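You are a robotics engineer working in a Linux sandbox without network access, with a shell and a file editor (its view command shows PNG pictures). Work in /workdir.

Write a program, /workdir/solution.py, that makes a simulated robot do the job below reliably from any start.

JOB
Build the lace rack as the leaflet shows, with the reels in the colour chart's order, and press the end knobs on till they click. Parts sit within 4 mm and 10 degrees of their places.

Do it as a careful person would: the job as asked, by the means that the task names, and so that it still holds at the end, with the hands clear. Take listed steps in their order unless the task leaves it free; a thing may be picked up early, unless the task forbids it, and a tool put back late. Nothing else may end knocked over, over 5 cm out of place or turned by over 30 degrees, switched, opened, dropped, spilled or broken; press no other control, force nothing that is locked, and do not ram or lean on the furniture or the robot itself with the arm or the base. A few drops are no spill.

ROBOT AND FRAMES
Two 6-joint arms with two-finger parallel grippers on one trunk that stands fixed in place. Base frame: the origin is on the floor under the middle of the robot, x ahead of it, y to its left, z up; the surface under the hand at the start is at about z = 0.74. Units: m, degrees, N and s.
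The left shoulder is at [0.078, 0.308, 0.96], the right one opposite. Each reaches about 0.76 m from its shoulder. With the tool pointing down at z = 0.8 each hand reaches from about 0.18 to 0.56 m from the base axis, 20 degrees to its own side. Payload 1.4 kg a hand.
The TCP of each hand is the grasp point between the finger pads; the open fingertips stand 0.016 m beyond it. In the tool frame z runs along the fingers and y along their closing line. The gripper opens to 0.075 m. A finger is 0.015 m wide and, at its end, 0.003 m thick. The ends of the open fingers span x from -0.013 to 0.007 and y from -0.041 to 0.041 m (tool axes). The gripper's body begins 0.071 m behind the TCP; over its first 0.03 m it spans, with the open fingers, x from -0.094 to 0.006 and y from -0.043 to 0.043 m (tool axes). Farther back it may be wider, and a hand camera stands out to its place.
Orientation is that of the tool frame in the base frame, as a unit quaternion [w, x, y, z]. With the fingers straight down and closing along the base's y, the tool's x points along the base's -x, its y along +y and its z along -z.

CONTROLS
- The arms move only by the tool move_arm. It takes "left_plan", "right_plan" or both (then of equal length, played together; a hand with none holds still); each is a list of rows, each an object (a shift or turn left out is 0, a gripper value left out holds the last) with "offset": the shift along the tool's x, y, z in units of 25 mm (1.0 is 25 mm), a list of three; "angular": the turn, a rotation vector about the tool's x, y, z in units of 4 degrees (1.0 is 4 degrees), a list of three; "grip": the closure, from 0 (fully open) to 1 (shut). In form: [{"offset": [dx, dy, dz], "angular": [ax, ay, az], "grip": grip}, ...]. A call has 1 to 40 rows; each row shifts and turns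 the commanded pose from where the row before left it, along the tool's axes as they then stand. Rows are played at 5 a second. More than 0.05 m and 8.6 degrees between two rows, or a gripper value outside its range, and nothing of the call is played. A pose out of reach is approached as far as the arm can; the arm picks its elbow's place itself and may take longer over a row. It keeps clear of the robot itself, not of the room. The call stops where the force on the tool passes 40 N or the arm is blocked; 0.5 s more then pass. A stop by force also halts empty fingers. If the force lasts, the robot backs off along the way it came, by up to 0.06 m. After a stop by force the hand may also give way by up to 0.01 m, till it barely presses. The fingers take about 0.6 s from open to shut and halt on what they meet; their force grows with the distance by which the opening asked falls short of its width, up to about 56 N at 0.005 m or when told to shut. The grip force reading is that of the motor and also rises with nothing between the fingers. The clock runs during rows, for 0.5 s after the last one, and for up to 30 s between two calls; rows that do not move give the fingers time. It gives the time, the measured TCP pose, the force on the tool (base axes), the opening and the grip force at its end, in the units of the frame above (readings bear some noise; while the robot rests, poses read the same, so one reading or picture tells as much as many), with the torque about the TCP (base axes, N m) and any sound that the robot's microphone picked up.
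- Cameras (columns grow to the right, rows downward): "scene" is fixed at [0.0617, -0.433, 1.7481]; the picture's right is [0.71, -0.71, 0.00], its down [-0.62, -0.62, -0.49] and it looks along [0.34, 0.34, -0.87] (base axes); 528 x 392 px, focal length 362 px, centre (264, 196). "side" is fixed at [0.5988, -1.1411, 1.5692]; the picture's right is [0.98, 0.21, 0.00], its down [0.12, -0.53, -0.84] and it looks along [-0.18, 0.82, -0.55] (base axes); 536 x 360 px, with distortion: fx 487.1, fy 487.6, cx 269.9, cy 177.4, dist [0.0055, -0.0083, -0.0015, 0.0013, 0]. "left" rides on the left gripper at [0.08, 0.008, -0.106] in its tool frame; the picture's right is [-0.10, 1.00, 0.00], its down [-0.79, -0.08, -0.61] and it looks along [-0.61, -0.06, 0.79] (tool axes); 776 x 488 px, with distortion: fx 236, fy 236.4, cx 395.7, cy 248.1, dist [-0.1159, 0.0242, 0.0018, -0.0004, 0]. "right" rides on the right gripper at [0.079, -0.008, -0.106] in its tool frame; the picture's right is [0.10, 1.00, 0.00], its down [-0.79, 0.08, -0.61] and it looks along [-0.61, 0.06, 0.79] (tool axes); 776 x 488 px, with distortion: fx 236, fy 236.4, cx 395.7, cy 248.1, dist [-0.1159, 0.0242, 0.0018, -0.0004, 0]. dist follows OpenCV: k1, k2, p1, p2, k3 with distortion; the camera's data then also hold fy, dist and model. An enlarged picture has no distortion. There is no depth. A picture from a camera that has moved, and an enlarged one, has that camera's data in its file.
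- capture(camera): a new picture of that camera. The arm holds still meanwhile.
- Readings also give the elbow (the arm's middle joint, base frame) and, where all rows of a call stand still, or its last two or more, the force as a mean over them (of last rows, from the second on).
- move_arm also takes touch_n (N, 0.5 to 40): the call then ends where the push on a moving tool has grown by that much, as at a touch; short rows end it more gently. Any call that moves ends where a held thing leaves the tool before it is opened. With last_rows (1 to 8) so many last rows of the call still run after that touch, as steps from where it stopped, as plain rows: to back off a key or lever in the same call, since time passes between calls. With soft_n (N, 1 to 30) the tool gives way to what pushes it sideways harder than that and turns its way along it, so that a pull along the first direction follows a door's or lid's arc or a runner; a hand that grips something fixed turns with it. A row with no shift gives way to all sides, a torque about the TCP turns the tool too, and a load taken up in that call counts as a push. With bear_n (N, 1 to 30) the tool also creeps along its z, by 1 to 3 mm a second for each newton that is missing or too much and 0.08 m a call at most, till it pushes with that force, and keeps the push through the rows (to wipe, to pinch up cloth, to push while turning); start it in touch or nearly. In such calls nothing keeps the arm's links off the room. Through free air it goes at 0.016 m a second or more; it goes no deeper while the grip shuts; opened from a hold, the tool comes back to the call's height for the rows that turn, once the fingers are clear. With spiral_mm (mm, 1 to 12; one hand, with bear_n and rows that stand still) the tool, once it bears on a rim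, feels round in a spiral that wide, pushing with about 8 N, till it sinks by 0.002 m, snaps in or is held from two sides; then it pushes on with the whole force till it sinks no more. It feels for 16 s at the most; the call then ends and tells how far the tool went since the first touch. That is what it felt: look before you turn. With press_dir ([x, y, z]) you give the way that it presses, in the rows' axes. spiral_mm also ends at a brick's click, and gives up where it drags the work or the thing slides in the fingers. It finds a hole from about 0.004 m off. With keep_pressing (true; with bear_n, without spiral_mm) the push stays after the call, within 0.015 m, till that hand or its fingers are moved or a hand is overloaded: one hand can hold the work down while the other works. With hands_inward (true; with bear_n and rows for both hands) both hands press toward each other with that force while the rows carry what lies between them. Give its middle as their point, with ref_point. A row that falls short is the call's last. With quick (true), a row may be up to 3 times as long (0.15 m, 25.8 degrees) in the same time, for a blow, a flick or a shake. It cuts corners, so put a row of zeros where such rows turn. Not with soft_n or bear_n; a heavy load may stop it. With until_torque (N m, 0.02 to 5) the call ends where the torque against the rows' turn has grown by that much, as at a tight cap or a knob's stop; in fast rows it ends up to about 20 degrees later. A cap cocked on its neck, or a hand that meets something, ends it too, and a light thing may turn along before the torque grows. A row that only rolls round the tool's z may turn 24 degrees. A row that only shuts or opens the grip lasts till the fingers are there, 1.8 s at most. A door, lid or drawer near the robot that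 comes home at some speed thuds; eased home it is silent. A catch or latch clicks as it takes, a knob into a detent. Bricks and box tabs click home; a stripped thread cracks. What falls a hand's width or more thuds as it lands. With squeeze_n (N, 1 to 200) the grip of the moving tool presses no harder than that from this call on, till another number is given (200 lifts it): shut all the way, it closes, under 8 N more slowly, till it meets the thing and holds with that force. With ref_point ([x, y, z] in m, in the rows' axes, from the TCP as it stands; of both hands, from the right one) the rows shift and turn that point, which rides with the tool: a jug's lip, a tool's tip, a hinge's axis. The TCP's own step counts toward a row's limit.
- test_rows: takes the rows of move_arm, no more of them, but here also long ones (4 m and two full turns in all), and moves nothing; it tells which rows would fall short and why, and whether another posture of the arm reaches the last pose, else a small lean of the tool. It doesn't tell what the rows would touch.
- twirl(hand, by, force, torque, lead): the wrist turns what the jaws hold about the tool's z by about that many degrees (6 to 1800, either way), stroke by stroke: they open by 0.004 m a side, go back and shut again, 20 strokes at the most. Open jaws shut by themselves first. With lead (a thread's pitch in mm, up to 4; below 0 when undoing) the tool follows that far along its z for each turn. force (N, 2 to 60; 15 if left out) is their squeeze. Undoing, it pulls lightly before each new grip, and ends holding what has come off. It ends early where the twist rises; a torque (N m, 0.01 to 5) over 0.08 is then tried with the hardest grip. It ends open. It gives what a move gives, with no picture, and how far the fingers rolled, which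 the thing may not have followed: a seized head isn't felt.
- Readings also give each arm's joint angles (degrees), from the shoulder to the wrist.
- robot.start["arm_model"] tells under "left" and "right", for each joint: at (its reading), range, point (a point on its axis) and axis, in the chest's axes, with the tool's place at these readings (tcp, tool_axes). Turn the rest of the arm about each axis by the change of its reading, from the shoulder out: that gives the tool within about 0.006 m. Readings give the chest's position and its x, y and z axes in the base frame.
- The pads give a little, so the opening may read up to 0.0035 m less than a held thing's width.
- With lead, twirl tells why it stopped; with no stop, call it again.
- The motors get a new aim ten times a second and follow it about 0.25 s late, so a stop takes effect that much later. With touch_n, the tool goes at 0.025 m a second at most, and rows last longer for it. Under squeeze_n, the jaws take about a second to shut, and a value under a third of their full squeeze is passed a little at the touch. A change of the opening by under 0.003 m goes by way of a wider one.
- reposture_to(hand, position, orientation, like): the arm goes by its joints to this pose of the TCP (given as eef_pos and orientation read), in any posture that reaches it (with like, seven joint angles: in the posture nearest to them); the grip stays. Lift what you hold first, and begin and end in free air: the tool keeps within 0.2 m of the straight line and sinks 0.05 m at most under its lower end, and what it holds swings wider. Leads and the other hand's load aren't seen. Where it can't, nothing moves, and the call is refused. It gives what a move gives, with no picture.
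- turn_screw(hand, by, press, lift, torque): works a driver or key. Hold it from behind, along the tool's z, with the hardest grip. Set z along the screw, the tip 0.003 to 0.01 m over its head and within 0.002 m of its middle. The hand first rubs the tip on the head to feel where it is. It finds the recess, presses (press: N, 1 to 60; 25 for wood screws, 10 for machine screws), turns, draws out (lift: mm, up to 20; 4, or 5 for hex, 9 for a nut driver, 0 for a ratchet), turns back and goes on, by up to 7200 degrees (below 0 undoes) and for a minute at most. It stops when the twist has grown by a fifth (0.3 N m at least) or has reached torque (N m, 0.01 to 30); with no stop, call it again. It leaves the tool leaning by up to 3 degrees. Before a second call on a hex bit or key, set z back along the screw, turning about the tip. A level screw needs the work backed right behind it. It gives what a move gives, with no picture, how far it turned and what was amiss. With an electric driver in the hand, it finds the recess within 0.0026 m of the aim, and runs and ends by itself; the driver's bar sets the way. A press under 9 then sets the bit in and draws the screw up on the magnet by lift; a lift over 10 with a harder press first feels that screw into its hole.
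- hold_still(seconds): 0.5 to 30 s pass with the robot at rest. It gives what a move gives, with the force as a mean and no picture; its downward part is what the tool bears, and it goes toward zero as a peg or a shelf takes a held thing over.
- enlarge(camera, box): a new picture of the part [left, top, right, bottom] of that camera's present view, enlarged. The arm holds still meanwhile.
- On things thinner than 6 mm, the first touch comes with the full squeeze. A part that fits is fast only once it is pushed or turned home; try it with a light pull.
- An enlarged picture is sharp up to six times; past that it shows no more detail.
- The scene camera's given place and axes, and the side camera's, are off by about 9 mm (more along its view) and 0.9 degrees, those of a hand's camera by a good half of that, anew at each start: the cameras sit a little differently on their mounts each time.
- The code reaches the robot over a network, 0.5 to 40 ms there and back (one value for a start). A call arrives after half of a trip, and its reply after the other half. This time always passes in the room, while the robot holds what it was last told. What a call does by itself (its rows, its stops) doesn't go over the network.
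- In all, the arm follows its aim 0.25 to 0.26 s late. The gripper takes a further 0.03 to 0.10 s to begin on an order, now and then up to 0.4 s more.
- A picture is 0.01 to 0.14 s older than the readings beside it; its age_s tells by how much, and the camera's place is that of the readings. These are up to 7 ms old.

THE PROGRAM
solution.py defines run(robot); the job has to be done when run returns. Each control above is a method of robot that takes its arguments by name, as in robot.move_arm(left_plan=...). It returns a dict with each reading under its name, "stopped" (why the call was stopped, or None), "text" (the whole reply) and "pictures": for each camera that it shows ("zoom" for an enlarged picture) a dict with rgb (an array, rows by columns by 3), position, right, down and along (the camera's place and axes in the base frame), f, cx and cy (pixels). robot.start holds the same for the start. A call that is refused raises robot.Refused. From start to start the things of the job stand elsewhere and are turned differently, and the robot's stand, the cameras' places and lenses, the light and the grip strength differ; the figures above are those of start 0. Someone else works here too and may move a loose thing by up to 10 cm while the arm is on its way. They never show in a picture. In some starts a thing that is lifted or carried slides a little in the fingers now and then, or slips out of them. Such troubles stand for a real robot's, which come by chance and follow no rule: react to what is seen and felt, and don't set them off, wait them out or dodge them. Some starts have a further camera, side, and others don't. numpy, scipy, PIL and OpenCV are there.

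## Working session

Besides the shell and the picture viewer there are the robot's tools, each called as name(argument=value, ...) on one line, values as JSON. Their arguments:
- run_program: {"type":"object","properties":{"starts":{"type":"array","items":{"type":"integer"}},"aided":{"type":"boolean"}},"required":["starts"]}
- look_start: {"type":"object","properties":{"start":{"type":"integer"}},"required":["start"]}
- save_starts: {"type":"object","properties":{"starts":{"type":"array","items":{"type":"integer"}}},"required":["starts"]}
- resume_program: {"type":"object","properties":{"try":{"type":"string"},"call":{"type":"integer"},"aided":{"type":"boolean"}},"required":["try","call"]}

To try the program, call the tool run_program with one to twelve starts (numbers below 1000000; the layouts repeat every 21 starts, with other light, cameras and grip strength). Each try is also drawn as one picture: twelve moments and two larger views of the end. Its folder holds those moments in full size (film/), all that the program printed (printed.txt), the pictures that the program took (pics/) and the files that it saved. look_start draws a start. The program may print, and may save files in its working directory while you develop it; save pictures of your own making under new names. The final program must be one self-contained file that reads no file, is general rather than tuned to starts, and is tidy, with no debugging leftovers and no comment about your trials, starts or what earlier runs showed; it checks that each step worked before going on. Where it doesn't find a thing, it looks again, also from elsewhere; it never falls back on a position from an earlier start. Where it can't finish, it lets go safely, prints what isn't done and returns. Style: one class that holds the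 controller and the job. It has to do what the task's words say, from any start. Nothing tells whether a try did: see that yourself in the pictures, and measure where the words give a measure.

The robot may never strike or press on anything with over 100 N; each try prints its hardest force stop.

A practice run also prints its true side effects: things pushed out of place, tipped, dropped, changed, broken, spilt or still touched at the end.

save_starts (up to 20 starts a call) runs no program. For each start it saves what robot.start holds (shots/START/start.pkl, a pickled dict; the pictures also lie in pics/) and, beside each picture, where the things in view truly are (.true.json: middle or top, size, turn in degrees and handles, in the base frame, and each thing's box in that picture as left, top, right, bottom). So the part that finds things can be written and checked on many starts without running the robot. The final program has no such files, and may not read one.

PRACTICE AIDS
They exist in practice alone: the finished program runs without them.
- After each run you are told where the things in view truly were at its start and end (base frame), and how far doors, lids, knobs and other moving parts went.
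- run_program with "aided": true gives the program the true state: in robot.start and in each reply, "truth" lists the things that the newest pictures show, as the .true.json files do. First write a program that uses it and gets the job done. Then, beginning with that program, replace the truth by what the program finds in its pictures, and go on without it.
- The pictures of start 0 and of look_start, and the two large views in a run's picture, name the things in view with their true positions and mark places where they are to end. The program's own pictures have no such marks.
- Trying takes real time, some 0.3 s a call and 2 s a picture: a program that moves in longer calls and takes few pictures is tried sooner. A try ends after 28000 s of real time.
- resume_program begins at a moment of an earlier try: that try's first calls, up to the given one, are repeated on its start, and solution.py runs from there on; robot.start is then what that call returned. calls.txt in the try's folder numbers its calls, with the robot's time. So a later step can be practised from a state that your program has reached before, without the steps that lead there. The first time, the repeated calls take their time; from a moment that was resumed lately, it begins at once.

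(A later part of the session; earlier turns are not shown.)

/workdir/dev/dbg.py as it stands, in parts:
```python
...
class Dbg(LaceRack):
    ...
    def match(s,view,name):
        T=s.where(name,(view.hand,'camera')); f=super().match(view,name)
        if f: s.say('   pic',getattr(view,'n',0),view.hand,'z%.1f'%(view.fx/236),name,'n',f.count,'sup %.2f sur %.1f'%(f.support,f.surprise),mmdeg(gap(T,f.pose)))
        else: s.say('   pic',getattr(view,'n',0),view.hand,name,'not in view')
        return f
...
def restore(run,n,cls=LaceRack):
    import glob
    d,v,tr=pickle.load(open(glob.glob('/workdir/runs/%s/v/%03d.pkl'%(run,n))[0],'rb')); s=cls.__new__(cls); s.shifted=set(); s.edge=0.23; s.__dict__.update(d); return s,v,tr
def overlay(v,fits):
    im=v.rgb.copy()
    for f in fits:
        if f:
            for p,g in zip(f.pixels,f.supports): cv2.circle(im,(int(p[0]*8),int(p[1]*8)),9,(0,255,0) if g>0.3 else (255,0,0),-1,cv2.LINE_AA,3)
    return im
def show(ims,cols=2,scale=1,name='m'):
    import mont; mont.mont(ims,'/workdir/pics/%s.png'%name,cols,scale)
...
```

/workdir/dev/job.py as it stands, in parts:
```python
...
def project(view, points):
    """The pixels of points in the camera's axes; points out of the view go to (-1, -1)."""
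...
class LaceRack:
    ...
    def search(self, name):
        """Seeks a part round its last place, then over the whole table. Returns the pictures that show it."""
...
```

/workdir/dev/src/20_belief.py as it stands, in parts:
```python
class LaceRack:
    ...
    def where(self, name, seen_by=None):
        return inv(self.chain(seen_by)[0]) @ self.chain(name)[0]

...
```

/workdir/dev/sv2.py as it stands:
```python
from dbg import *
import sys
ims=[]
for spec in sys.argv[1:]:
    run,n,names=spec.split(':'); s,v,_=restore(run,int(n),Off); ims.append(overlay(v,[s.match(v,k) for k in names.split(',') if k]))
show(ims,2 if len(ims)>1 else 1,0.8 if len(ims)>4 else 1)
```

View /workdir/pics/m.png

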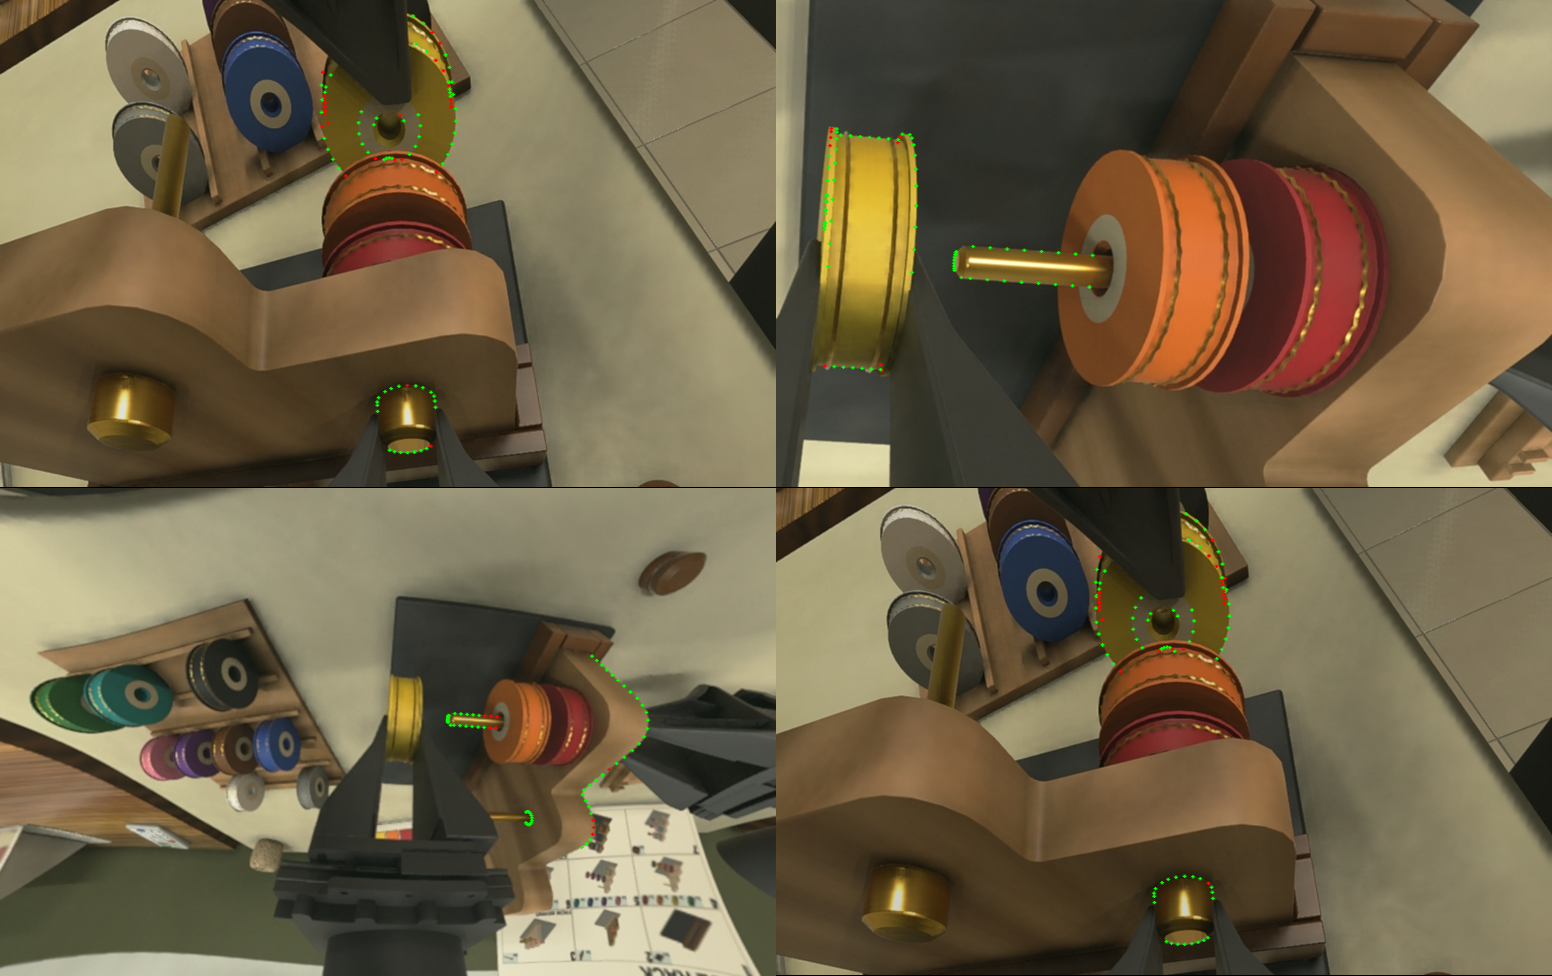

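```bash
cd /workdir/runs; awk '/STEP the third knob/{c++} c==1' 022_start133/trace.txt | cut -c1-150 | head -120
```

```text
  940 711 STEP the third knob
  945 712   >> ['stops so far: 2']
  950 713   >> ['stops so far: 2']
  950 713 PICK third knob left 0.9720
  950 714   >> ['stops so far: 2']
  955 715   >> ['stops so far: 2']
  955 716    pic 235 left z4.6 third knob n 70 sup 0.58 sur 1.4 [ 1.2  0.7 -2.3 -0.   0.1  0. ]
  957 717   >> ['stops so far: 2']
  957 718    pic 236 left z4.8 third knob n 63 sup 0.60 sur 1.1 [ 1.   0.6 -0.3  0.  -0.1  0. ]
  958 719   >> ['stops so far: 2']
  958 719 at grasp third knob [ 1.4 -0.5  0.4 -0.   0.3 -0.2]
  959 720   >> ['stops so far: 2']
  961 721   >> ['stops so far: 2']
  961 722    pic 237 left z4.9 third knob n 38 sup 0.74 sur 0.8 [ 0.8 -0.8  0.3 -0.   0.2 -0.6]
  961 722    pic 237 left z4.9 third knob n 38 sup 0.76 sur 0.4 [ 1.1 -1.2  0.4 -0.   0.3 -0.4]
  961 722 knob to [ 305. -135.] 0.8400
  974 723   >> ['stops so far: 2']
  974 724    pic 238 left z1.5 base n 20 sup 0.89 sur 1.3 [ 0.3 -2.  -0.3 -0.2 -0.   0.1]
  974 724    pic 238 left z1.5 third knob n 39 sup 0.74 sur 0.8 [ 0.4 -0.2 -0.1  0.1  0.   0.2]
  974 724    pic 238 left z1.5 third knob n 39 sup 0.76 sur 0.6 [ 0.8 -0.7  0.   0.3 -0.4  0.1]
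  976 725   >> ['stops so far: 2']
  978 726   >> ['stops so far: 2']
  980 727   >> ['stops so far: 2']
  980 728    pic 239 left z4.7 third knob n 67 sup 0.66 sur 2.1 [-2.6 -1.9  1.5  0.   0.1 -0.2]
  987 729   >> ['stops so far: 2']
  987 729 PICK third knob right 1.8355
  988 730   >> ['stops so far: 2']
  992 731   >> ['stops so far: 2']
  992 732    pic 240 right z4.9 third knob n 70 sup 0.85 sur 1.5 [-0.6 -0.4 -2.5  0.   0.   0.1]
  993 733   >> ['stops so far: 2']
  993 734    pic 241 right z4.9 third knob n 56 sup 0.87 sur 1.1 [ 0.1 -1.3  0.2  0.  -0.1  0. ]
  995 735   >> ['stops so far: 2']
  996 736   >> ['stops so far: 2']
  996 736 at grasp third knob [ 0.6 -1.   0.4 -0.   0.2  0. ]
  997 737   >> ['stops so far: 2']
  998 738   >> ['stops so far: 2']
  998 739    pic 242 right z4.9 third knob n 44 sup 0.88 sur 0.8 [-0.3 -1.1  0.4  0.  -0.   0.2]
  998 739    pic 242 right z4.9 third knob n 45 sup 0.85 sur 0.3 [-0.4 -1.1  0.4  0.  -0.2  0.3]
  998 739 ease 1.6988
 1006 740   >> ['stops so far: 2']
 1007 741   >> ['stops so far: 2']
 1012 742   >> ['stops so far: 2']
 1013 743   >> ['stops so far: 2']
 1013 744    pic 243 left z2.0 upright n 78 sup 0.72 sur 0.6 [ 0.5 -0.3 -0.3 -0.1  0.  -0. ]
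 1013 744    pic 243 left z2.0 high rod n 32 sup 0.67 sur 2.0 [ 1.1  0.2  0.1 -0.   0.2 -0.3]
 1015 745   >> ['stops so far: 2']
 1015 745 head [ 0.9  0.9  0.2 -0.1  0.2  0.1]
 1016 746   >> ['stops so far: 2']
 1017 747   >> ['stops so far: 2']
 1017 748    pic 244 right z4.9 third knob n 45 sup 0.56 sur 0.4 [-0.2 -0.   0.1 -0.   0.1 -0.1]
 1017 748    pic 244 right z4.9 third knob n 45 sup 0.63 sur 0.6 [-1.7  0.  -0.1  0.1 -0.3  0.5]
 1017 749    pic 245 left z1.5 upright n 68 sup 0.75 sur 0.4 [ 0.3 -0.1 -0.1  0.  -0.1 -0. ]
 1017 749    pic 245 left z1.5 high rod n 19 sup 0.67 sur 1.5 [ 1.  -0.1 -0.2  0.   0.5  0.5]
 1017 749    pic 245 left z1.5 third knob n 30 sup 0.72 sur 0.7 [-0.6  0.5 -0.5  0.   0.1 -0.4]
 1017 749    pic 245 left z1.5 third knob n 33 sup 0.89 sur 1.0 [ 2.5 -0.7  0.3  0.  -2.5 -5.7]
 1017 749   SHIFTED third knob right
 1017 749    pic 245 left z1.5 grey n 59 sup 0.58 sur 1.4 [ 0.   0.4 -0.1  0.   0.8  0.7]
 1017 750    pic 246 right z1.6 upright n 43 sup 0.71 sur 0.5 [ 0.3 -0.2 -0.1 -0.1  0.   0. ]
 1017 750    pic 246 right z1.6 base n 88 sup 0.62 sur 1.1 [-0.8 -0.4 -0.3  0.   0.  -0. ]
 1017 750    pic 246 right z1.6 grey n 70 sup 0.69 sur 2.7 [ 2.  -0.3 -1.7 -0.1  0.6 -0.2]
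 1017 750    pic 246 right z1.6 high rod n 11 sup 0.45 sur 1.7 [ 0.   0.5 -0.4 -0.   0.4  0.4]
 1017 750    pic 246 right z1.6 high rod n 11 sup 0.63 sur 0.7 [ 1.6 -0.1 -0.7  0.   1.  -0.1]
 1017 750   SHIFTED high rod upright
 1017 751    pic 247 right z3.8 grey n 69 sup 0.73 sur 3.0 [ 0.6  0.   2.1 -0.  -0.7  0. ]
 1017 751    pic 247 right z3.8 high rod n 11 sup 0.50 sur 1.5 [ 0.1  0.2 -0.3 -0.   0.2  0.1]
 1017 751    pic 247 right z3.8 high rod n 11 sup 0.52 sur 0.3 [ 0.8 -0.1 -0.2  0.   0.4 -0. ]
 1017 751    pic 247 right z3.8 third knob n 39 sup 0.49 sur 2.2 [ 1.1 -1.4  0.2  0.1 -0.1  1.1]
 1017 751    pic 247 right z3.8 third knob n 39 sup 0.74 sur 1.7 [-6.4 -2.6  0.5  0.  -0.5 -0.8]
 1017 751   SHIFTED third knob right
 1017 751 knob [20.4  0.2 33. ] [-0.4 -6.9  1.1 -0.2 -2.  -5.5]
 1020 752   >> ['stops so far: 2']
 1020 753    pic 248 right z2.2 upright n 30 sup 0.73 sur 0.8 [ 0.1  0.1  0.1  0.2  0.1 -0. ]
 1020 753    pic 248 right z2.2 third knob n 45 sup 0.53 sur 0.7 [ 0.1  0.  -0.1  0.  -0.4 -0.6]
 1020 753    pic 248 right z2.2 third knob n 52 sup 0.64 sur 1.6 [ 4.9  1.7 -0.8  0.1  4.6  8.6]
 1020 753    pic 248 right z2.2 grey n 39 sup 0.57 sur 0.8 [-0.3  0.5 -0.2 -0.  -0.   0.1]
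 1020 753 knob [ 9.8  0.2 -2.5]
 1021 754   >> ['stops so far: 2']
 1021 754   line up [ 0.3  0.7 -0.4]
 1023 755   >> ['stops so far: 2']
 1023 755 by joints [-0.8  4.3 -3.2]
 1024 756   >> ['stops so far: 2']
 1024 756 press 3 [-2.3  4.5 -3.1] [-71.3  -0.6   2.6]
 1026 757   >> ['stops so far: 2']
 1026 757 press 6 [-3.7  3.9 -2.2] [-70.3  -1.    4.1]
 1027 758   >> ['stops so far: 2']
 1027 758 press 9 [-4.6  4.2 -1.6] [-69.1  -1.1   3. ]
 1029 759   >> ['stops so far: 2']
 1029 759 press 13 [-6.6  4.5 -1.2] [-69.   -1.2   3.1]
 1030 760   >> ['stops so far: 2']
 1030 760 press 17 [-7.9  4.  -0.2] [-68.   -1.6   3.7]
 1032 761   >> ['stops so far: 2']
 1032 761 NO SNAP
 1034 762   >> ['stops so far: 2']
 1035 763   >> ['stops so far: 2']
 1035 764    pic 249 right z4.9 third knob n 45 sup 0.64 sur 0.7 [-0.5 -0.1  0.   0.   0.2  0.3]
 1035 764    pic 249 right z4.9 third knob n 45 sup 0.68 sur 1.3 [ 3.5  1.5 -0.5  0.2  1.8  8.4]
 1035 765    pic 250 left z1.5 upright n 68 sup 0.72 sur 1.6 [-0.2  0.5  0.6  0.  -1.   0. ]
 1035 765    pic 250 left z1.5 high rod n 12 sup 0.52 sur 0.9 [ 1.3 -0.1  0.1  0.   0.1  0. ]
 1035 765    pic 250 left z1.5 high rod n 12 sup 0.44 sur 1.0 [ 4.2  0.   0.1 -0.  -0.1 -0.1]
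 1035 765    pic 250 left z1.5 third knob n 21 sup 0.25 sur 0.9 [ 0.6  0.4  1.  -0.   0.2  0. ]
 1035 765    pic 250 left z1.5 third knob n 15 sup 0.85 sur 1.7 [ 1.7  6.2 -1.5 -0.   1.3  0.3]
 1035 765   SHIFTED third knob right
 1035 765    pic 250 left z1.5 grey n 57 sup 0.49 sur 2.4 [-0.4  0.4 -4.   0.   2.   0.1]
 1035 765    pic 250 left z1.5 grey n 59 sup 0.74 sur 1.6 [-5.3  0.  -1.6  0.   1.   1.7]
 1035 765   SHIFTED grey high rod
 1035 766    pic 251 right z1.5 upright n 46 sup 0.68 sur 1.6 [ 0.6  1.5  0.1  0.   0.2 -0.3]
 1035 766    pic 251 right z1.5 base n 94 sup 0.66 sur 1.2 [ 1.   0.1 -0.  -0.   0.1  0.1]
 1035 766    pic 251 right z1.5 grey n 54 sup 0.60 sur 0.9 [-0.5  0.   0.7  0.  -0.3  0.1]
 1035 766    pic 251 right z1.5 high rod n 13 sup 0.57 sur 0.4 [-0.   0.2  0.  -0.  -0.   0.2]
 1035 767    pic 252 right z3.9 grey n 54 sup 0.59 sur 1.1 [-0.  -0.1  0.4  0.  -0.4 -0. ]
 1035 767    pic 252 right z3.9 high rod n 13 sup 0.41 sur 0.6 [ 0.  -0.1  0.1  0.  -0.1 -0.1]
 1035 767    pic 252 right z3.9 high rod n 14 sup 0.40 sur 0.6 [-0.7  0.2 -0.9  0.   1.1  0.2]
 1035 767    pic 252 right z3.9 third knob n 46 sup 0.56 sur 3.2 [ 4.2 -2.5  1.3  0.   1.9  8. ]
 1035 767    pic 252 right z3.9 third knob n 45 sup 0.58 sur 1.5 [ 2.5 -2.6  1.4 -0.   2.2  8.4]
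 1035 767 knob [13.5  0.1 20.5] [ 6.5  5.4 -1.1  0.5  4.1  8.1]
 1038 768   >> ['stops so far: 2']
 1038 769    pic 253 right z2.1 upright n 32 sup 0.82 sur 1.2 [ 1.   1.  -1.  -0.  -0.1 -0. ]
 1038 769    pic 253 right z2.1 third knob n 59 sup 0.72 sur 0.8 [ 0.  -0.1  0.3 -0.  -0.2  0. ]
 1038 769    pic 253 right z2.1 third knob n 45 sup 0.65 sur 0.4 [ 0.1 -0.1  0.3 -0.1 -0.4  0. ]
 1038 769    pic 253 right z2.1 grey n 52 sup 0.55 sur 0.6 [ 0.6 -0.1  0.2  0.  -0.1 -0. ]
```

View /workdir/runs/022_start133/film.png

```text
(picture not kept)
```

```bash
cd /workdir/dev; python3 sv2.py "022_start133:242:third knob" "022_start133:244:third knob" "022_start133:245:third knob,high rod,grey" "022_start133:247:third knob,high rod,grey" "022_start133:248:third knob,grey" "022_start133:249:third knob"
```

```text
   pic 242 right z4.9 third knob n 44 sup 0.88 sur 0.8 [-0.3 -1.1  0.4  0.  -0.   0.2]
   pic 244 right z4.9 third knob n 45 sup 0.56 sur 0.4 [-0.2 -0.   0.1 -0.   0.1 -0.1]
   pic 245 left z1.5 third knob n 28 sup 0.74 sur 0.7 [-0.9  0.7 -0.3  0.   0.  -0.4]
   pic 245 left z1.5 high rod n 19 sup 0.67 sur 0.9 [ 1.1 -0.6 -0.4  0.   0.7  0.2]
   pic 245 left z1.5 grey n 60 sup 0.74 sur 1.8 [ 4.4  0.6 -3.1  0.   2.2  0.4]
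   pic 247 right z3.8 third knob n 39 sup 0.48 sur 2.1 [ 1.1 -1.4  0.2  0.1 -0.1  1. ]
   pic 247 right z3.8 high rod n 11 sup 0.51 sur 0.2 [ 0.6  0.   0.  -0.  -0.   0. ]
   pic 247 right z3.8 grey n 69 sup 0.73 sur 3.0 [ 0.6  0.   2.1 -0.  -0.7  0. ]
   pic 248 right z2.2 third knob n 45 sup 0.53 sur 0.7 [ 0.   0.  -0.1  0.  -0.4 -0.6]
   pic 248 right z2.2 grey n 39 sup 0.57 sur 0.3 [-0.3  0.2  0.  -0.  -0.1 -0.1]
   pic 249 right z4.9 third knob n 45 sup 0.64 sur 0.7 [-0.5 -0.1  0.   0.   0.2  0.3]
```

View /workdir/pics/m.png

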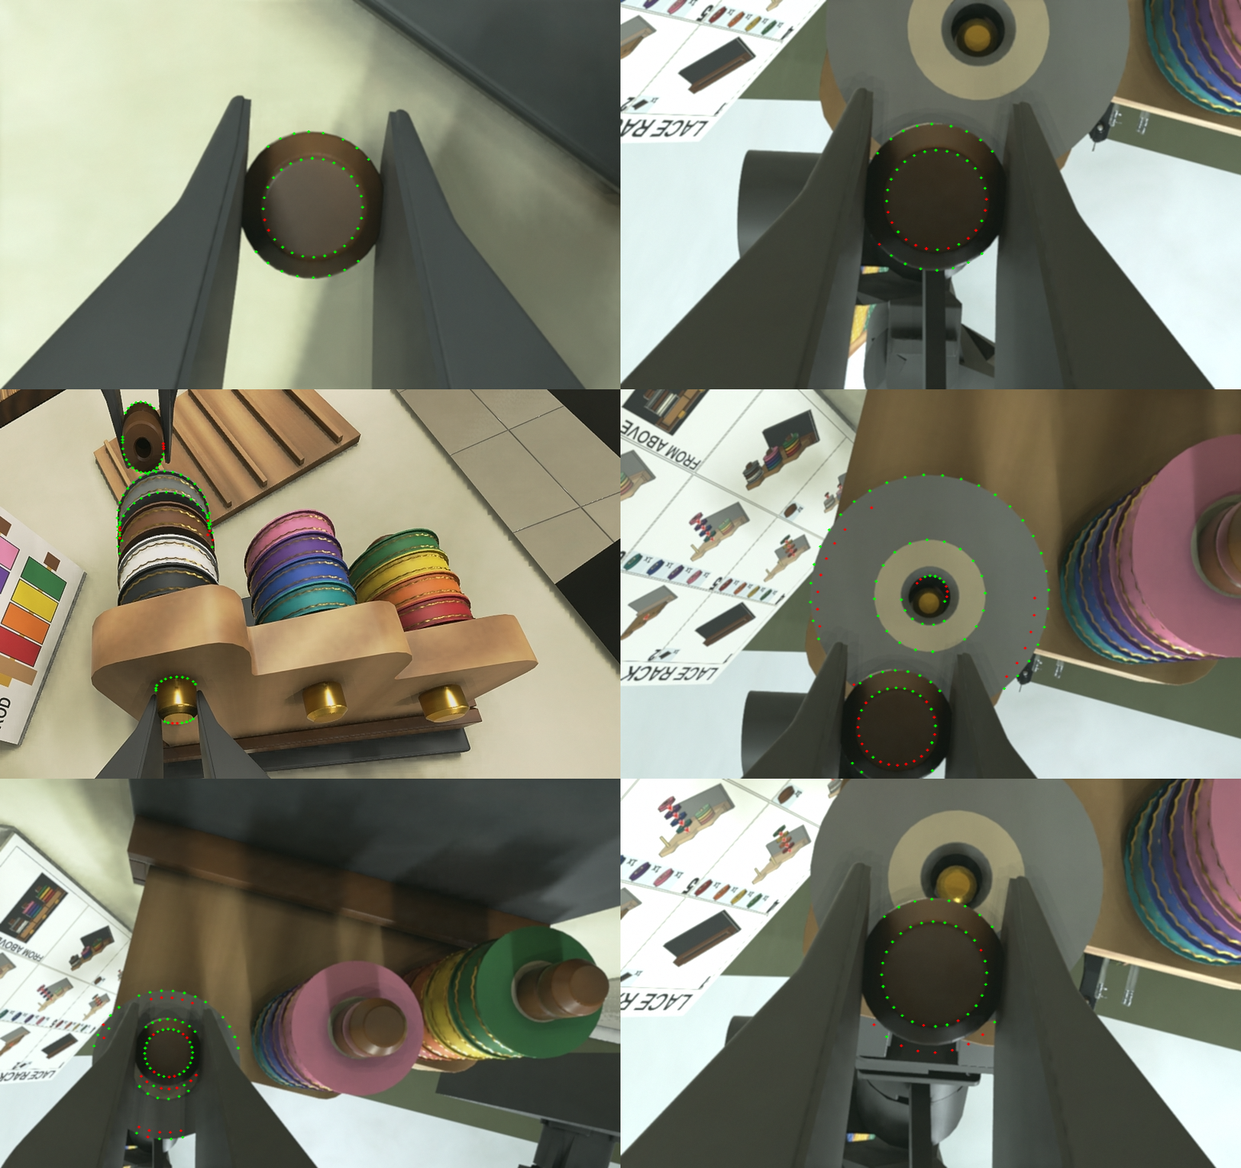

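```bash
cd /workdir/dev; cat > a3.py <<'E'
from dbg import *
import re,sys
for run in sorted(glob.glob('/workdir/runs/022_*')):
    L=open(run+'/trace.txt').read().splitlines(); run=run.split('/')[-1]; done=set()
    for i,l in enumerate(L):
        m=re.search(r'SHIFTED (.*) (left|right)$',l)
        if not m: continue
        name,hand=m.groups()
        a,b=[re.search(r'pic (\d+) (\w+) z(\S+) .* sup (\S+) sur (\S+) \[(.*)\]',x) for x in L[i-2:i]]
        if name in done: continue
        done.add(name)
        n=int(b.group(1)); s,v,tr=restore(run,n); d=np.array(b.group(6).split(),float)
        R=s.where(name,hand)[:3,:3]; W=s.where(name)[:3,:3]
        print(run[9:],name.ljust(11),n,'own' if b.group(2)==hand else 'OTH','z'+b.group(3),'sup',a.group(4),b.group(4),'sur',a.group(5),'tool',R@d[:3],R@d[3:],'world z %.1f'%(W@d[:3])[2], 'g in tool',-s.where(hand)[2,:3])
E
python3 a3.py
```

```text
126 middle rod  51 own z1.8 sup 0.56 0.70 sur 0.4 tool [0.8 0.2 0.2] [-0.1  0.5 -0.3] world z 0.1 g in tool [-0.4 -0.2  0.9]
126 first knob  185 own z3.7 sup 0.59 0.71 sur 1.0 tool [ 1.4  0.1 -1.8] [-0.4  1.1 -0.3] world z -0.3 g in tool [ 0.9 -0.2  0.5]
127 middle rod  51 own z1.7 sup 0.57 0.72 sur 0.8 tool [ 1.3 -0.1  3.7] [-0.1  3.8  0.3] world z -3.0 g in tool [-0.3 -0.   0.9]
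127 high rod    63 own z1.7 sup 0.56 0.74 sur 1.0 tool [ 3.5 -0.6  0.4] [ 0.6 -3.9  0.7] world z 0.8 g in tool [-0.3  0.   0.9]
127 second knob 205 own z2.3 sup 0.63 0.78 sur 1.5 tool [ 1.2  0.2 -1.3] [-0.8  2.8 -0.5] world z -0.4 g in tool [ 0.9 -0.2  0.5]
127 third knob  218 OTH z1.4 sup 0.72 0.88 sur 0.8 tool [-3.6 -0.3  2.4] [-0.  -7.4  0. ] world z 1.9 g in tool [ 0.9 -0.   0.5]
128 low rod     41 own z1.0 sup 0.46 0.58 sur 0.7 tool [-0.8 -0.2  1.2] [ 0.6 -3.8 -1.1] world z -1.4 g in tool [-0.3 -0.2  0.9]
128 high rod    71 OTH z4.7 sup 0.67 0.83 sur 1.6 tool [-2.6 -0.1 -2.8] [-0.2  0.5  0.5] world z 1.8 g in tool [-0.3  0.2  0.9]
130 upright     27 own z1.0 sup 0.78 0.90 sur 0.8 tool [ 7.5 -0.2 -0.6] [0.1 2.9 0. ] world z -2.9 g in tool [ 0.5 -0.   0.9]
130 middle rod  54 OTH z4.7 sup 0.41 0.64 sur 0.9 tool [ 0.3 -0.1 -2. ] [-0.2  2.3  0.4] world z 2.0 g in tool [-0.4 -0.   0.9]
130 orange      84 own z3.9 sup 0.60 0.90 sur 2.2 tool [ 1.7 -0.1  0.5] [ 0.7  2.  -0.5] world z -0.7 g in tool [0.2 0.  1. ]
130 pink        137 own z3.8 sup 0.51 0.85 sur 0.4 tool [ 1.9 -0.3  2.1] [0.6 2.4 0.4] world z -2.6 g in tool [ 0.3 -0.   0.9]
130 third knob  217 OTH z1.5 sup 0.70 0.85 sur 1.0 tool [-3.3  0.   2.6] [-0.2 -8.3 -0.1] world z 1.6 g in tool [0.9 0.2 0.5]
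131 low rod     41 OTH z4.8 sup 0.74 0.96 sur 1.7 tool [-1.5  0.1 -1.9] [-0.1  2.  -0.1] world z 1.2 g in tool [-0.4 -0.   0.9]
131 middle rod  56 OTH z4.8 sup 0.60 0.76 sur 1.9 tool [-0.1 -0.1 -1.8] [0.  2.3 0.1] world z 1.6 g in tool [-0.4 -0.   0.9]
131 high rod    69 OTH z4.8 sup 0.46 0.70 sur 0.6 tool [ 0.6 -0.4 -1.9] [-0.1  2.9  0.8] world z 2.0 g in tool [-0.4  0.2  0.9]
131 orange      155 own z3.7 sup 0.46 0.92 sur 1.0 tool [ 0.9 -0.3  2.4] [0.7 1.5 0.1] world z -2.5 g in tool [0.1 0.  1. ]
131 green       171 own z3.7 sup 0.49 0.89 sur 1.3 tool [ 4.  -0.3  3.9] [ 0.7  5.  -0. ] world z -4.5 g in tool [ 0.2 -0.   1. ]
131 purple      196 own z3.7 sup 0.68 0.84 sur 1.6 tool [ 2.1 -0.7 -2.2] [1.  2.1 0.9] world z 0.9 g in tool [0.5 0.  0.9]
131 pink        204 own z3.7 sup 0.51 0.70 sur 1.6 tool [ 1.8 -0.2  3. ] [-1.   2.5 -2. ] world z -3.4 g in tool [ 0.3 -0.   0.9]
131 first knob  254 own z3.7 sup 0.56 0.68 sur 0.1 tool [ 0.9  0.1 -1.3] [-0.6  1.6 -0.4] world z -0.2 g in tool [ 0.7 -0.6  0.3]
132 middle rod  51 own z1.8 sup 0.50 0.71 sur 0.7 tool [2.  0.2 4.5] [-0.2  4.5 -0.2] world z -3.5 g in tool [-0.3 -0.   0.9]
132 high rod    69 own z1.9 sup 0.56 0.74 sur 0.8 tool [2.  0.1 4.6] [-0.1  3.8 -0.2] world z -3.8 g in tool [-0.3  0.2  0.9]
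132 first knob  196 OTH z1.0 sup 0.67 0.85 sur 1.1 tool [ 1.5 -0.3 -1.6] [ 0.5 -5.7  0.4] world z -0.5 g in tool [ 0.7 -0.5  0.4]
133 low rod     38 OTH z4.8 sup 0.47 0.77 sur 1.9 tool [-0.8  0.1 -2.1] [-0.3  0.7  0.1] world z 1.7 g in tool [-0.3 -0.2  0.9]
133 middle rod  64 OTH z4.8 sup 0.42 0.83 sur 1.1 tool [-7.   0.3 -3. ] [-0.2  1.7  0. ] world z 0.5 g in tool [-0.3 -0.2  0.9]
133 high rod    85 own z1.7 sup 0.64 0.87 sur 0.4 tool [-1.6  0.1  0.2] [ 0.1 -2.5 -0.5] world z -0.7 g in tool [-0.3 -0.   0.9]
133 first knob  215 own z3.9 sup 0.58 0.71 sur 1.1 tool [ 2.3 -0.1 -3.4] [-0.2 -0.1 -0.1] world z -0.3 g in tool [ 0.8 -0.3  0.5]
133 third knob  245 OTH z1.5 sup 0.72 0.89 sur 0.7 tool [-2.   0.   1.7] [-0.3 -6.2 -0.2] world z 0.9 g in tool [0.9 0.2 0.5]
134 low rod     38 own z1.7 sup 0.55 0.82 sur 0.8 tool [ 6.7 -0.1  5.2] [ 0.1 -0.   0.1] world z -2.6 g in tool [-0.3  0.   0.9]
134 high rod    63 own z1.6 sup 0.78 0.92 sur 0.5 tool [-0.9 -0.   1.3] [ 0.1 -2.2 -0.2] world z -1.5 g in tool [-0.3  0.2  0.9]
134 yellow      107 own z2.8 sup 0.73 0.85 sur 0.5 tool [ 0.4 -0.8 -0.4] [1.1 0.5 1.4] world z 0.3 g in tool [ 0.2 -0.   1. ]
134 first knob  246 own z4.9 sup 0.56 0.69 sur 0.5 tool [ 1.7 -0.2 -2.3] [0.4 1.  0.2] world z -0.3 g in tool [ 0.8 -0.4  0.5]
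134 third knob  278 own z4.9 sup 0.58 0.71 sur 0.4 tool [ 1.5 -0.4 -1.9] [-0.3 -0.3 -0.1] world z -0.3 g in tool [0.9 0.2 0.5]
135 low rod     42 OTH z4.8 sup 0.46 0.85 sur 1.1 tool [-1.4 -0.2 -3.3] [-0.2 -0.1  0.5] world z 2.6 g in tool [-0.3 -0.   0.9]
135 middle rod  75 OTH z4.8 sup 0.47 0.64 sur 1.2 tool [-1.6 -0.2 -4.4] [ 0.1 -2.4  0. ] world z 3.5 g in tool [-0.4  0.   0.9]
135 high rod    114 OTH z4.7 sup 0.48 0.71 sur 1.5 tool [-3.1 -0.1 -5. ] [-0.2  0.4  1. ] world z 3.9 g in tool [-0.3  0.2  0.9]
136 low rod     37 own z1.8 sup 0.83 0.96 sur 0.3 tool [ 1.2 -0.1  0.3] [ 0.1 -1.3 -0.1] world z 0.1 g in tool [-0.3  0.   0.9]
136 middle rod  49 own z1.8 sup 0.70 0.87 sur 1.1 tool [ 1.5 -0.7  0.2] [ 0.6 -2.9  0.7] world z 0.3 g in tool [-0.4 -0.   0.9]
137 high rod    60 own z1.7 sup 0.58 0.76 sur 1.2 tool [ 2.9 -0.4  1.8] [ 0.3 -3.4  0.3] world z -0.6 g in tool [-0.3  0.2  0.9]
138 low rod     41 own z1.8 sup 0.59 0.77 sur 1.8 tool [ 2.3 -0.4  4. ] [ 0.5 -1.7  0.2] world z -2.9 g in tool [-0.3  0.2  0.9]
138 third knob  216 OTH z1.5 sup 0.69 0.90 sur 0.9 tool [-3.7 -0.6  2.1] [ 0.3 -7.3  0.2] world z 2.3 g in tool [0.9 0.2 0.5]
```

```bash
cd /workdir/runs; for d in 022_*; do echo -n "$d: "; grep -E "NO SNAP|MISSED ROD|heard: (snap|click|thud)|MISSED SLOT" $d/trace.txt | awk '{printf "%s ", $NF}'; echo; done; awk '/STEP the pink/{c++} /STEP the black/{c=0} c==1' 022_start131/trace.txt | cut -c1-150 | tail -32;  awk '/STEP the second knob/{c++} c==1' 022_start131/trace.txt | cut -c1-150 | tail -12; cd ../dev; python3 sv2.py "022_start131:268:upright,middle rod" "022_start127:218:third knob" "022_start131:207:upright,pink,purple,blue,teal" "022_start131:204:pink"
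```

```text
022_start126: snap'] snap'] 
022_start127: ROD snap'] snap'] snap'] 
022_start128: thud'] 
022_start130: ROD snap'] snap'] snap'] 
022_start131: snap'] 
022_start132: ROD ROD snap'] snap'] snap'] 
022_start133: ROD 2'] 2'] SNAP SNAP SNAP SNAP SNAP SNAP SNAP SNAP SNAP SNAP SNAP SNAP SNAP SNAP SNAP SNAP SNAP SNAP 
022_start134: ROD ROD ROD ROD ROD ROD ROD ROD ROD ROD ROD ROD snap'] snap'] snap'] 
022_start135: thud'] 
022_start136: 
022_start137: snap'] 
022_start138: snap'] snap'] snap'] 
  769 562 at grasp pink [ 0.6  1.5 -0.6 -0.3 -0.1 -0.3]
  772 565    pic 203 right z3.7 pink n 58 sup 0.73 sur 1.3 [-0.5  0.1  0.4 -0.1  1.2 -1.4]
  772 565    pic 203 right z3.7 pink n 58 sup 0.74 sur 0.8 [-0.5  0.1  0.4 -0.1  1.2 -1.4]
  772 565 ease 1.8615
  779 567    pic 204 right z3.7 pink n 58 sup 0.51 sur 1.6 [ 0.1  0.  -0.   0.  -0.4  0.2]
  779 567    pic 204 right z3.7 pink n 47 sup 0.70 sur 1.8 [-0.1  0.7 -3.4  2.5 -0.2  2.3]
  779 567   SHIFTED pink right
  779 568    pic 205 right z1.0 upright n 73 sup 0.79 sur 0.6 [ 0.1  0.7 -0.6  0.1 -0.1 -0. ]
  779 568    pic 205 right z1.0 middle rod n 18 sup 0.80 sur 0.4 [-0.4 -0.1 -0.1  0.   0.1 -0.1]
  779 568 bore [25.5 -1.   0.4]
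  780 570    pic 206 left z1.7 middle rod n 17 sup 0.47 sur 0.6 [ 0.6  0.   0.  -0.  -0.  -0.2]
  780 570    pic 206 left middle rod not in view
  780 570    pic 206 left z1.7 pink n 61 sup 0.50 sur 0.9 [ 0.1  0.6  0.2  0.   0.  -0.4]
  780 570    pic 206 left z1.7 pink n 61 sup 0.54 sur 0.6 [-0.1  0.5 -0.   0.3 -0.1 -1.3]
  780 570 bore left [11.7  0.2 -0.5]
  780 571    pic 207 right z2.8 middle rod n 19 sup 0.82 sur 0.8 [-0.5 -0.2 -0.2 -0.   0.1  0. ]
  780 571    pic 207 right z2.8 pink n 47 sup 0.56 sur 0.6 [-0.2 -0.  -0.  -0.   0.   0.1]
  780 571    pic 207 right z2.8 pink n 63 sup 0.83 sur 0.9 [ 0.3  0.3  0.2 -0.3 -0.4 -1.3]
  780 571   SHIFTED pink right
  780 571 bore right [11.4 -0.5 -0.2]
  782 572   line up [ 1.5  0.3 -0.5]
  784 573 by joints [-21.5  -0.2   0.4]
  785 574 by joints [1.1 0.  0.5]
  787 577    pic 208 right z1.0 upright n 61 sup 0.77 sur 0.3 [ 0.   0.2  0.3  0.  -0.2 -0. ]
  787 577    pic 208 right z1.0 pink n 67 sup 0.80 sur 1.2 [ 3.  -0.3 -0.5  0.   0.9  1. ]
  787 577    pic 208 right z1.0 purple n 86 sup 0.67 sur 0.7 [ 1.3  0.1 -0.  -0.   0.3  1.4]
  787 577    pic 208 right z1.0 blue n 62 sup 0.59 sur 0.9 [ 1.4 -0.4  0.1  0.   1.4  1.2]
  787 577    pic 208 right z1.0 teal n 62 sup 0.51 sur 1.2 [ 0.9 -0.5  0.2  0.   0.7  2.9]
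  787 577    pic 208 right z1.0 teal n 62 sup 0.69 sur 1.4 [ 4.   0.8 -1.  -0.  -2.7 -2.3]
  787 577   SHIFTED teal middle rod
  787 577    pic 208 right z1.0 middle rod n 12 sup 0.60 sur 1.2 [-0.8  0.1 -0.1 -0.  -0.1  0.1]
  787 577   on rod [26.5 41.8 59.7 87.3] 32.4217
 1063 769    pic 266 left z1.7 middle rod n 32 sup 0.44 sur 1.9 [ 0.9 -0.4  0.1  0.1  0.1  0.1]
 1063 769    pic 266 left z1.7 middle rod n 25 sup 0.55 sur 0.9 [ 2.3 -0.2 -0.1  0.  -0.5  0.3]
 1063 769 UNSEEN HEAD middle rod
 1063 770    pic 267 left z1.7 base n 53 sup 0.69 sur 0.4 [ 0.2  0.   0.  -0.  -0.1  0. ]
 1063 770    pic 267 left z1.7 upright n 92 sup 0.61 sur 0.5 [-0.1 -0.1 -0.1 -0.  -0.  -0. ]
 1063 770    pic 267 left z1.7 middle rod n 34 sup 0.33 sur 1.4 [-4.9 -0.4 -0.   0.1  0.   0.3]
 1063 770    pic 267 left z1.7 middle rod n 34 sup 0.36 sur 1.2 [-4.8 -0.1  0.4  0.  -1.4  0.6]
 1063 770 TROUBLE the head of the middle rod does not show
 1070 773    pic 268 right z1.0 base n 45 sup 0.79 sur 1.2 [ 0.1 -1.1 -1.6 -0.  -0.2  0.2]
 1070 773    pic 268 right z1.0 second knob n 45 sup 0.86 sur 1.0 [-0.2  0.1 -0.4 -0.  -0.1 -0.2]
 1070 773    pic 268 right z1.0 second knob n 45 sup 0.88 sur 0.6 [-1.1 -0.1 -0.4  0.1 -0.8 -1.6]
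 1075 777    pic 269 right z4.9 second knob n 56 sup 0.86 sur 0.7 [-0.6 -0.4 -1.3  0.   0.   0.1]
   pic 268 right z1.0 upright n 14 sup 0.79 sur 0.5 [ 0.3 -0.7 -0.3 -0.  -0.   0. ]
   pic 268 right middle rod not in view
   pic 218 left z1.4 third knob n 27 sup 0.73 sur 0.8 [-1.2  0.2 -0.4  0.  -0.3 -0.4]
   pic 207 right z2.8 upright n 21 sup 0.78 sur 1.1 [-0.5 -0.4  0.  -0.1 -0.1  0.2]
   pic 207 right z2.8 pink n 47 sup 0.57 sur 0.6 [-0.2  0.  -0.1 -0.   0.   0.1]
   pic 207 right z2.8 purple n 102 sup 0.79 sur 1.0 [-0.5 -0.7 -0.1 -0.  -0.1 -0.3]
   pic 207 right z2.8 blue n 75 sup 0.66 sur 1.3 [-0.4  0.1 -0.7 -0.   0.4 -0.5]
   pic 207 right z2.8 teal n 62 sup 0.59 sur 1.5 [ 0.7 -0.8 -0.1  0.  -1.3 -0.4]
   pic 204 right z3.7 pink n 58 sup 0.51 sur 1.6 [ 0.1  0.  -0.   0.  -0.4  0.2]
```

```bash
cd /workdir/dev; cat > sv3.py <<'E'
from dbg import *
import sys
# like sv2 but crops round the first part and enlarges
ims=[]
for spec in sys.argv[1:]:
    run,n,names,*k=spec.split(':'); s,v,_=restore(run,int(n),Off); fs=[s.match(v,x) for x in names.split(',') if x]
    k=float(k[0]) if k else 1
    if k>1:
        c=project(v,s.where(names.split(',')[0],(v.hand,'camera'))[:3,3]) if fs[0] is None else fs[0].pixels.mean(0)
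        M=np.array([[k,0,388-k*c[0]],[0,k,244-k*c[1]]]); v.rgb=cv2.warpAffine(v.rgb,M,(776,488),flags=cv2.INTER_CUBIC)
        for f in fs:
            if f: f.pixels=f.pixels*k+M[:,2]
    v.rgb=(255*(v.rgb/255)**0.7).astype(np.uint8)
    ims.append(overlay(v,fs))
show(ims,2 if len(ims)>1 else 1,0.8 if len(ims)>4 else 1)
E
python3 sv3.py "022_start131:266:middle rod,upright" "022_start127:218:third knob:4" "022_start138:216:third knob:4" "022_start131:208:pink,purple,blue,teal,upright:2"
```

```text
   pic 266 left z1.7 middle rod n 32 sup 0.49 sur 1.0 [ 2.1 -0.6 -0.7  0.   0.6 -0. ]
   pic 266 left z1.7 upright n 97 sup 0.56 sur 1.3 [ 0.5 -0.7  1.  -0.4  0.  -0.2]
   pic 218 left z1.4 third knob n 27 sup 0.73 sur 0.8 [-1.2  0.2 -0.4  0.  -0.3 -0.4]
   pic 216 left z1.5 third knob n 28 sup 0.69 sur 0.8 [-1.3  0.  -0.6  0.  -0.1 -0.3]
   pic 208 right z1.0 pink n 67 sup 0.80 sur 0.9 [ 2.8 -0.1 -0.1  0.   0.7  1. ]
   pic 208 right z1.0 purple n 86 sup 0.66 sur 0.6 [1.2 0.3 0.1 0.  0.3 1.3]
   pic 208 right z1.0 blue n 62 sup 0.58 sur 1.1 [ 2.6 -0.8  0.5 -0.  -0.   1.3]
   pic 208 right z1.0 teal n 62 sup 0.56 sur 1.1 [ 2.1  1.4 -0.7  0.   0.5  0.2]
   pic 208 right z1.0 upright n 61 sup 0.77 sur 0.3 [ 0.   0.2  0.3  0.  -0.2 -0. ]
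```

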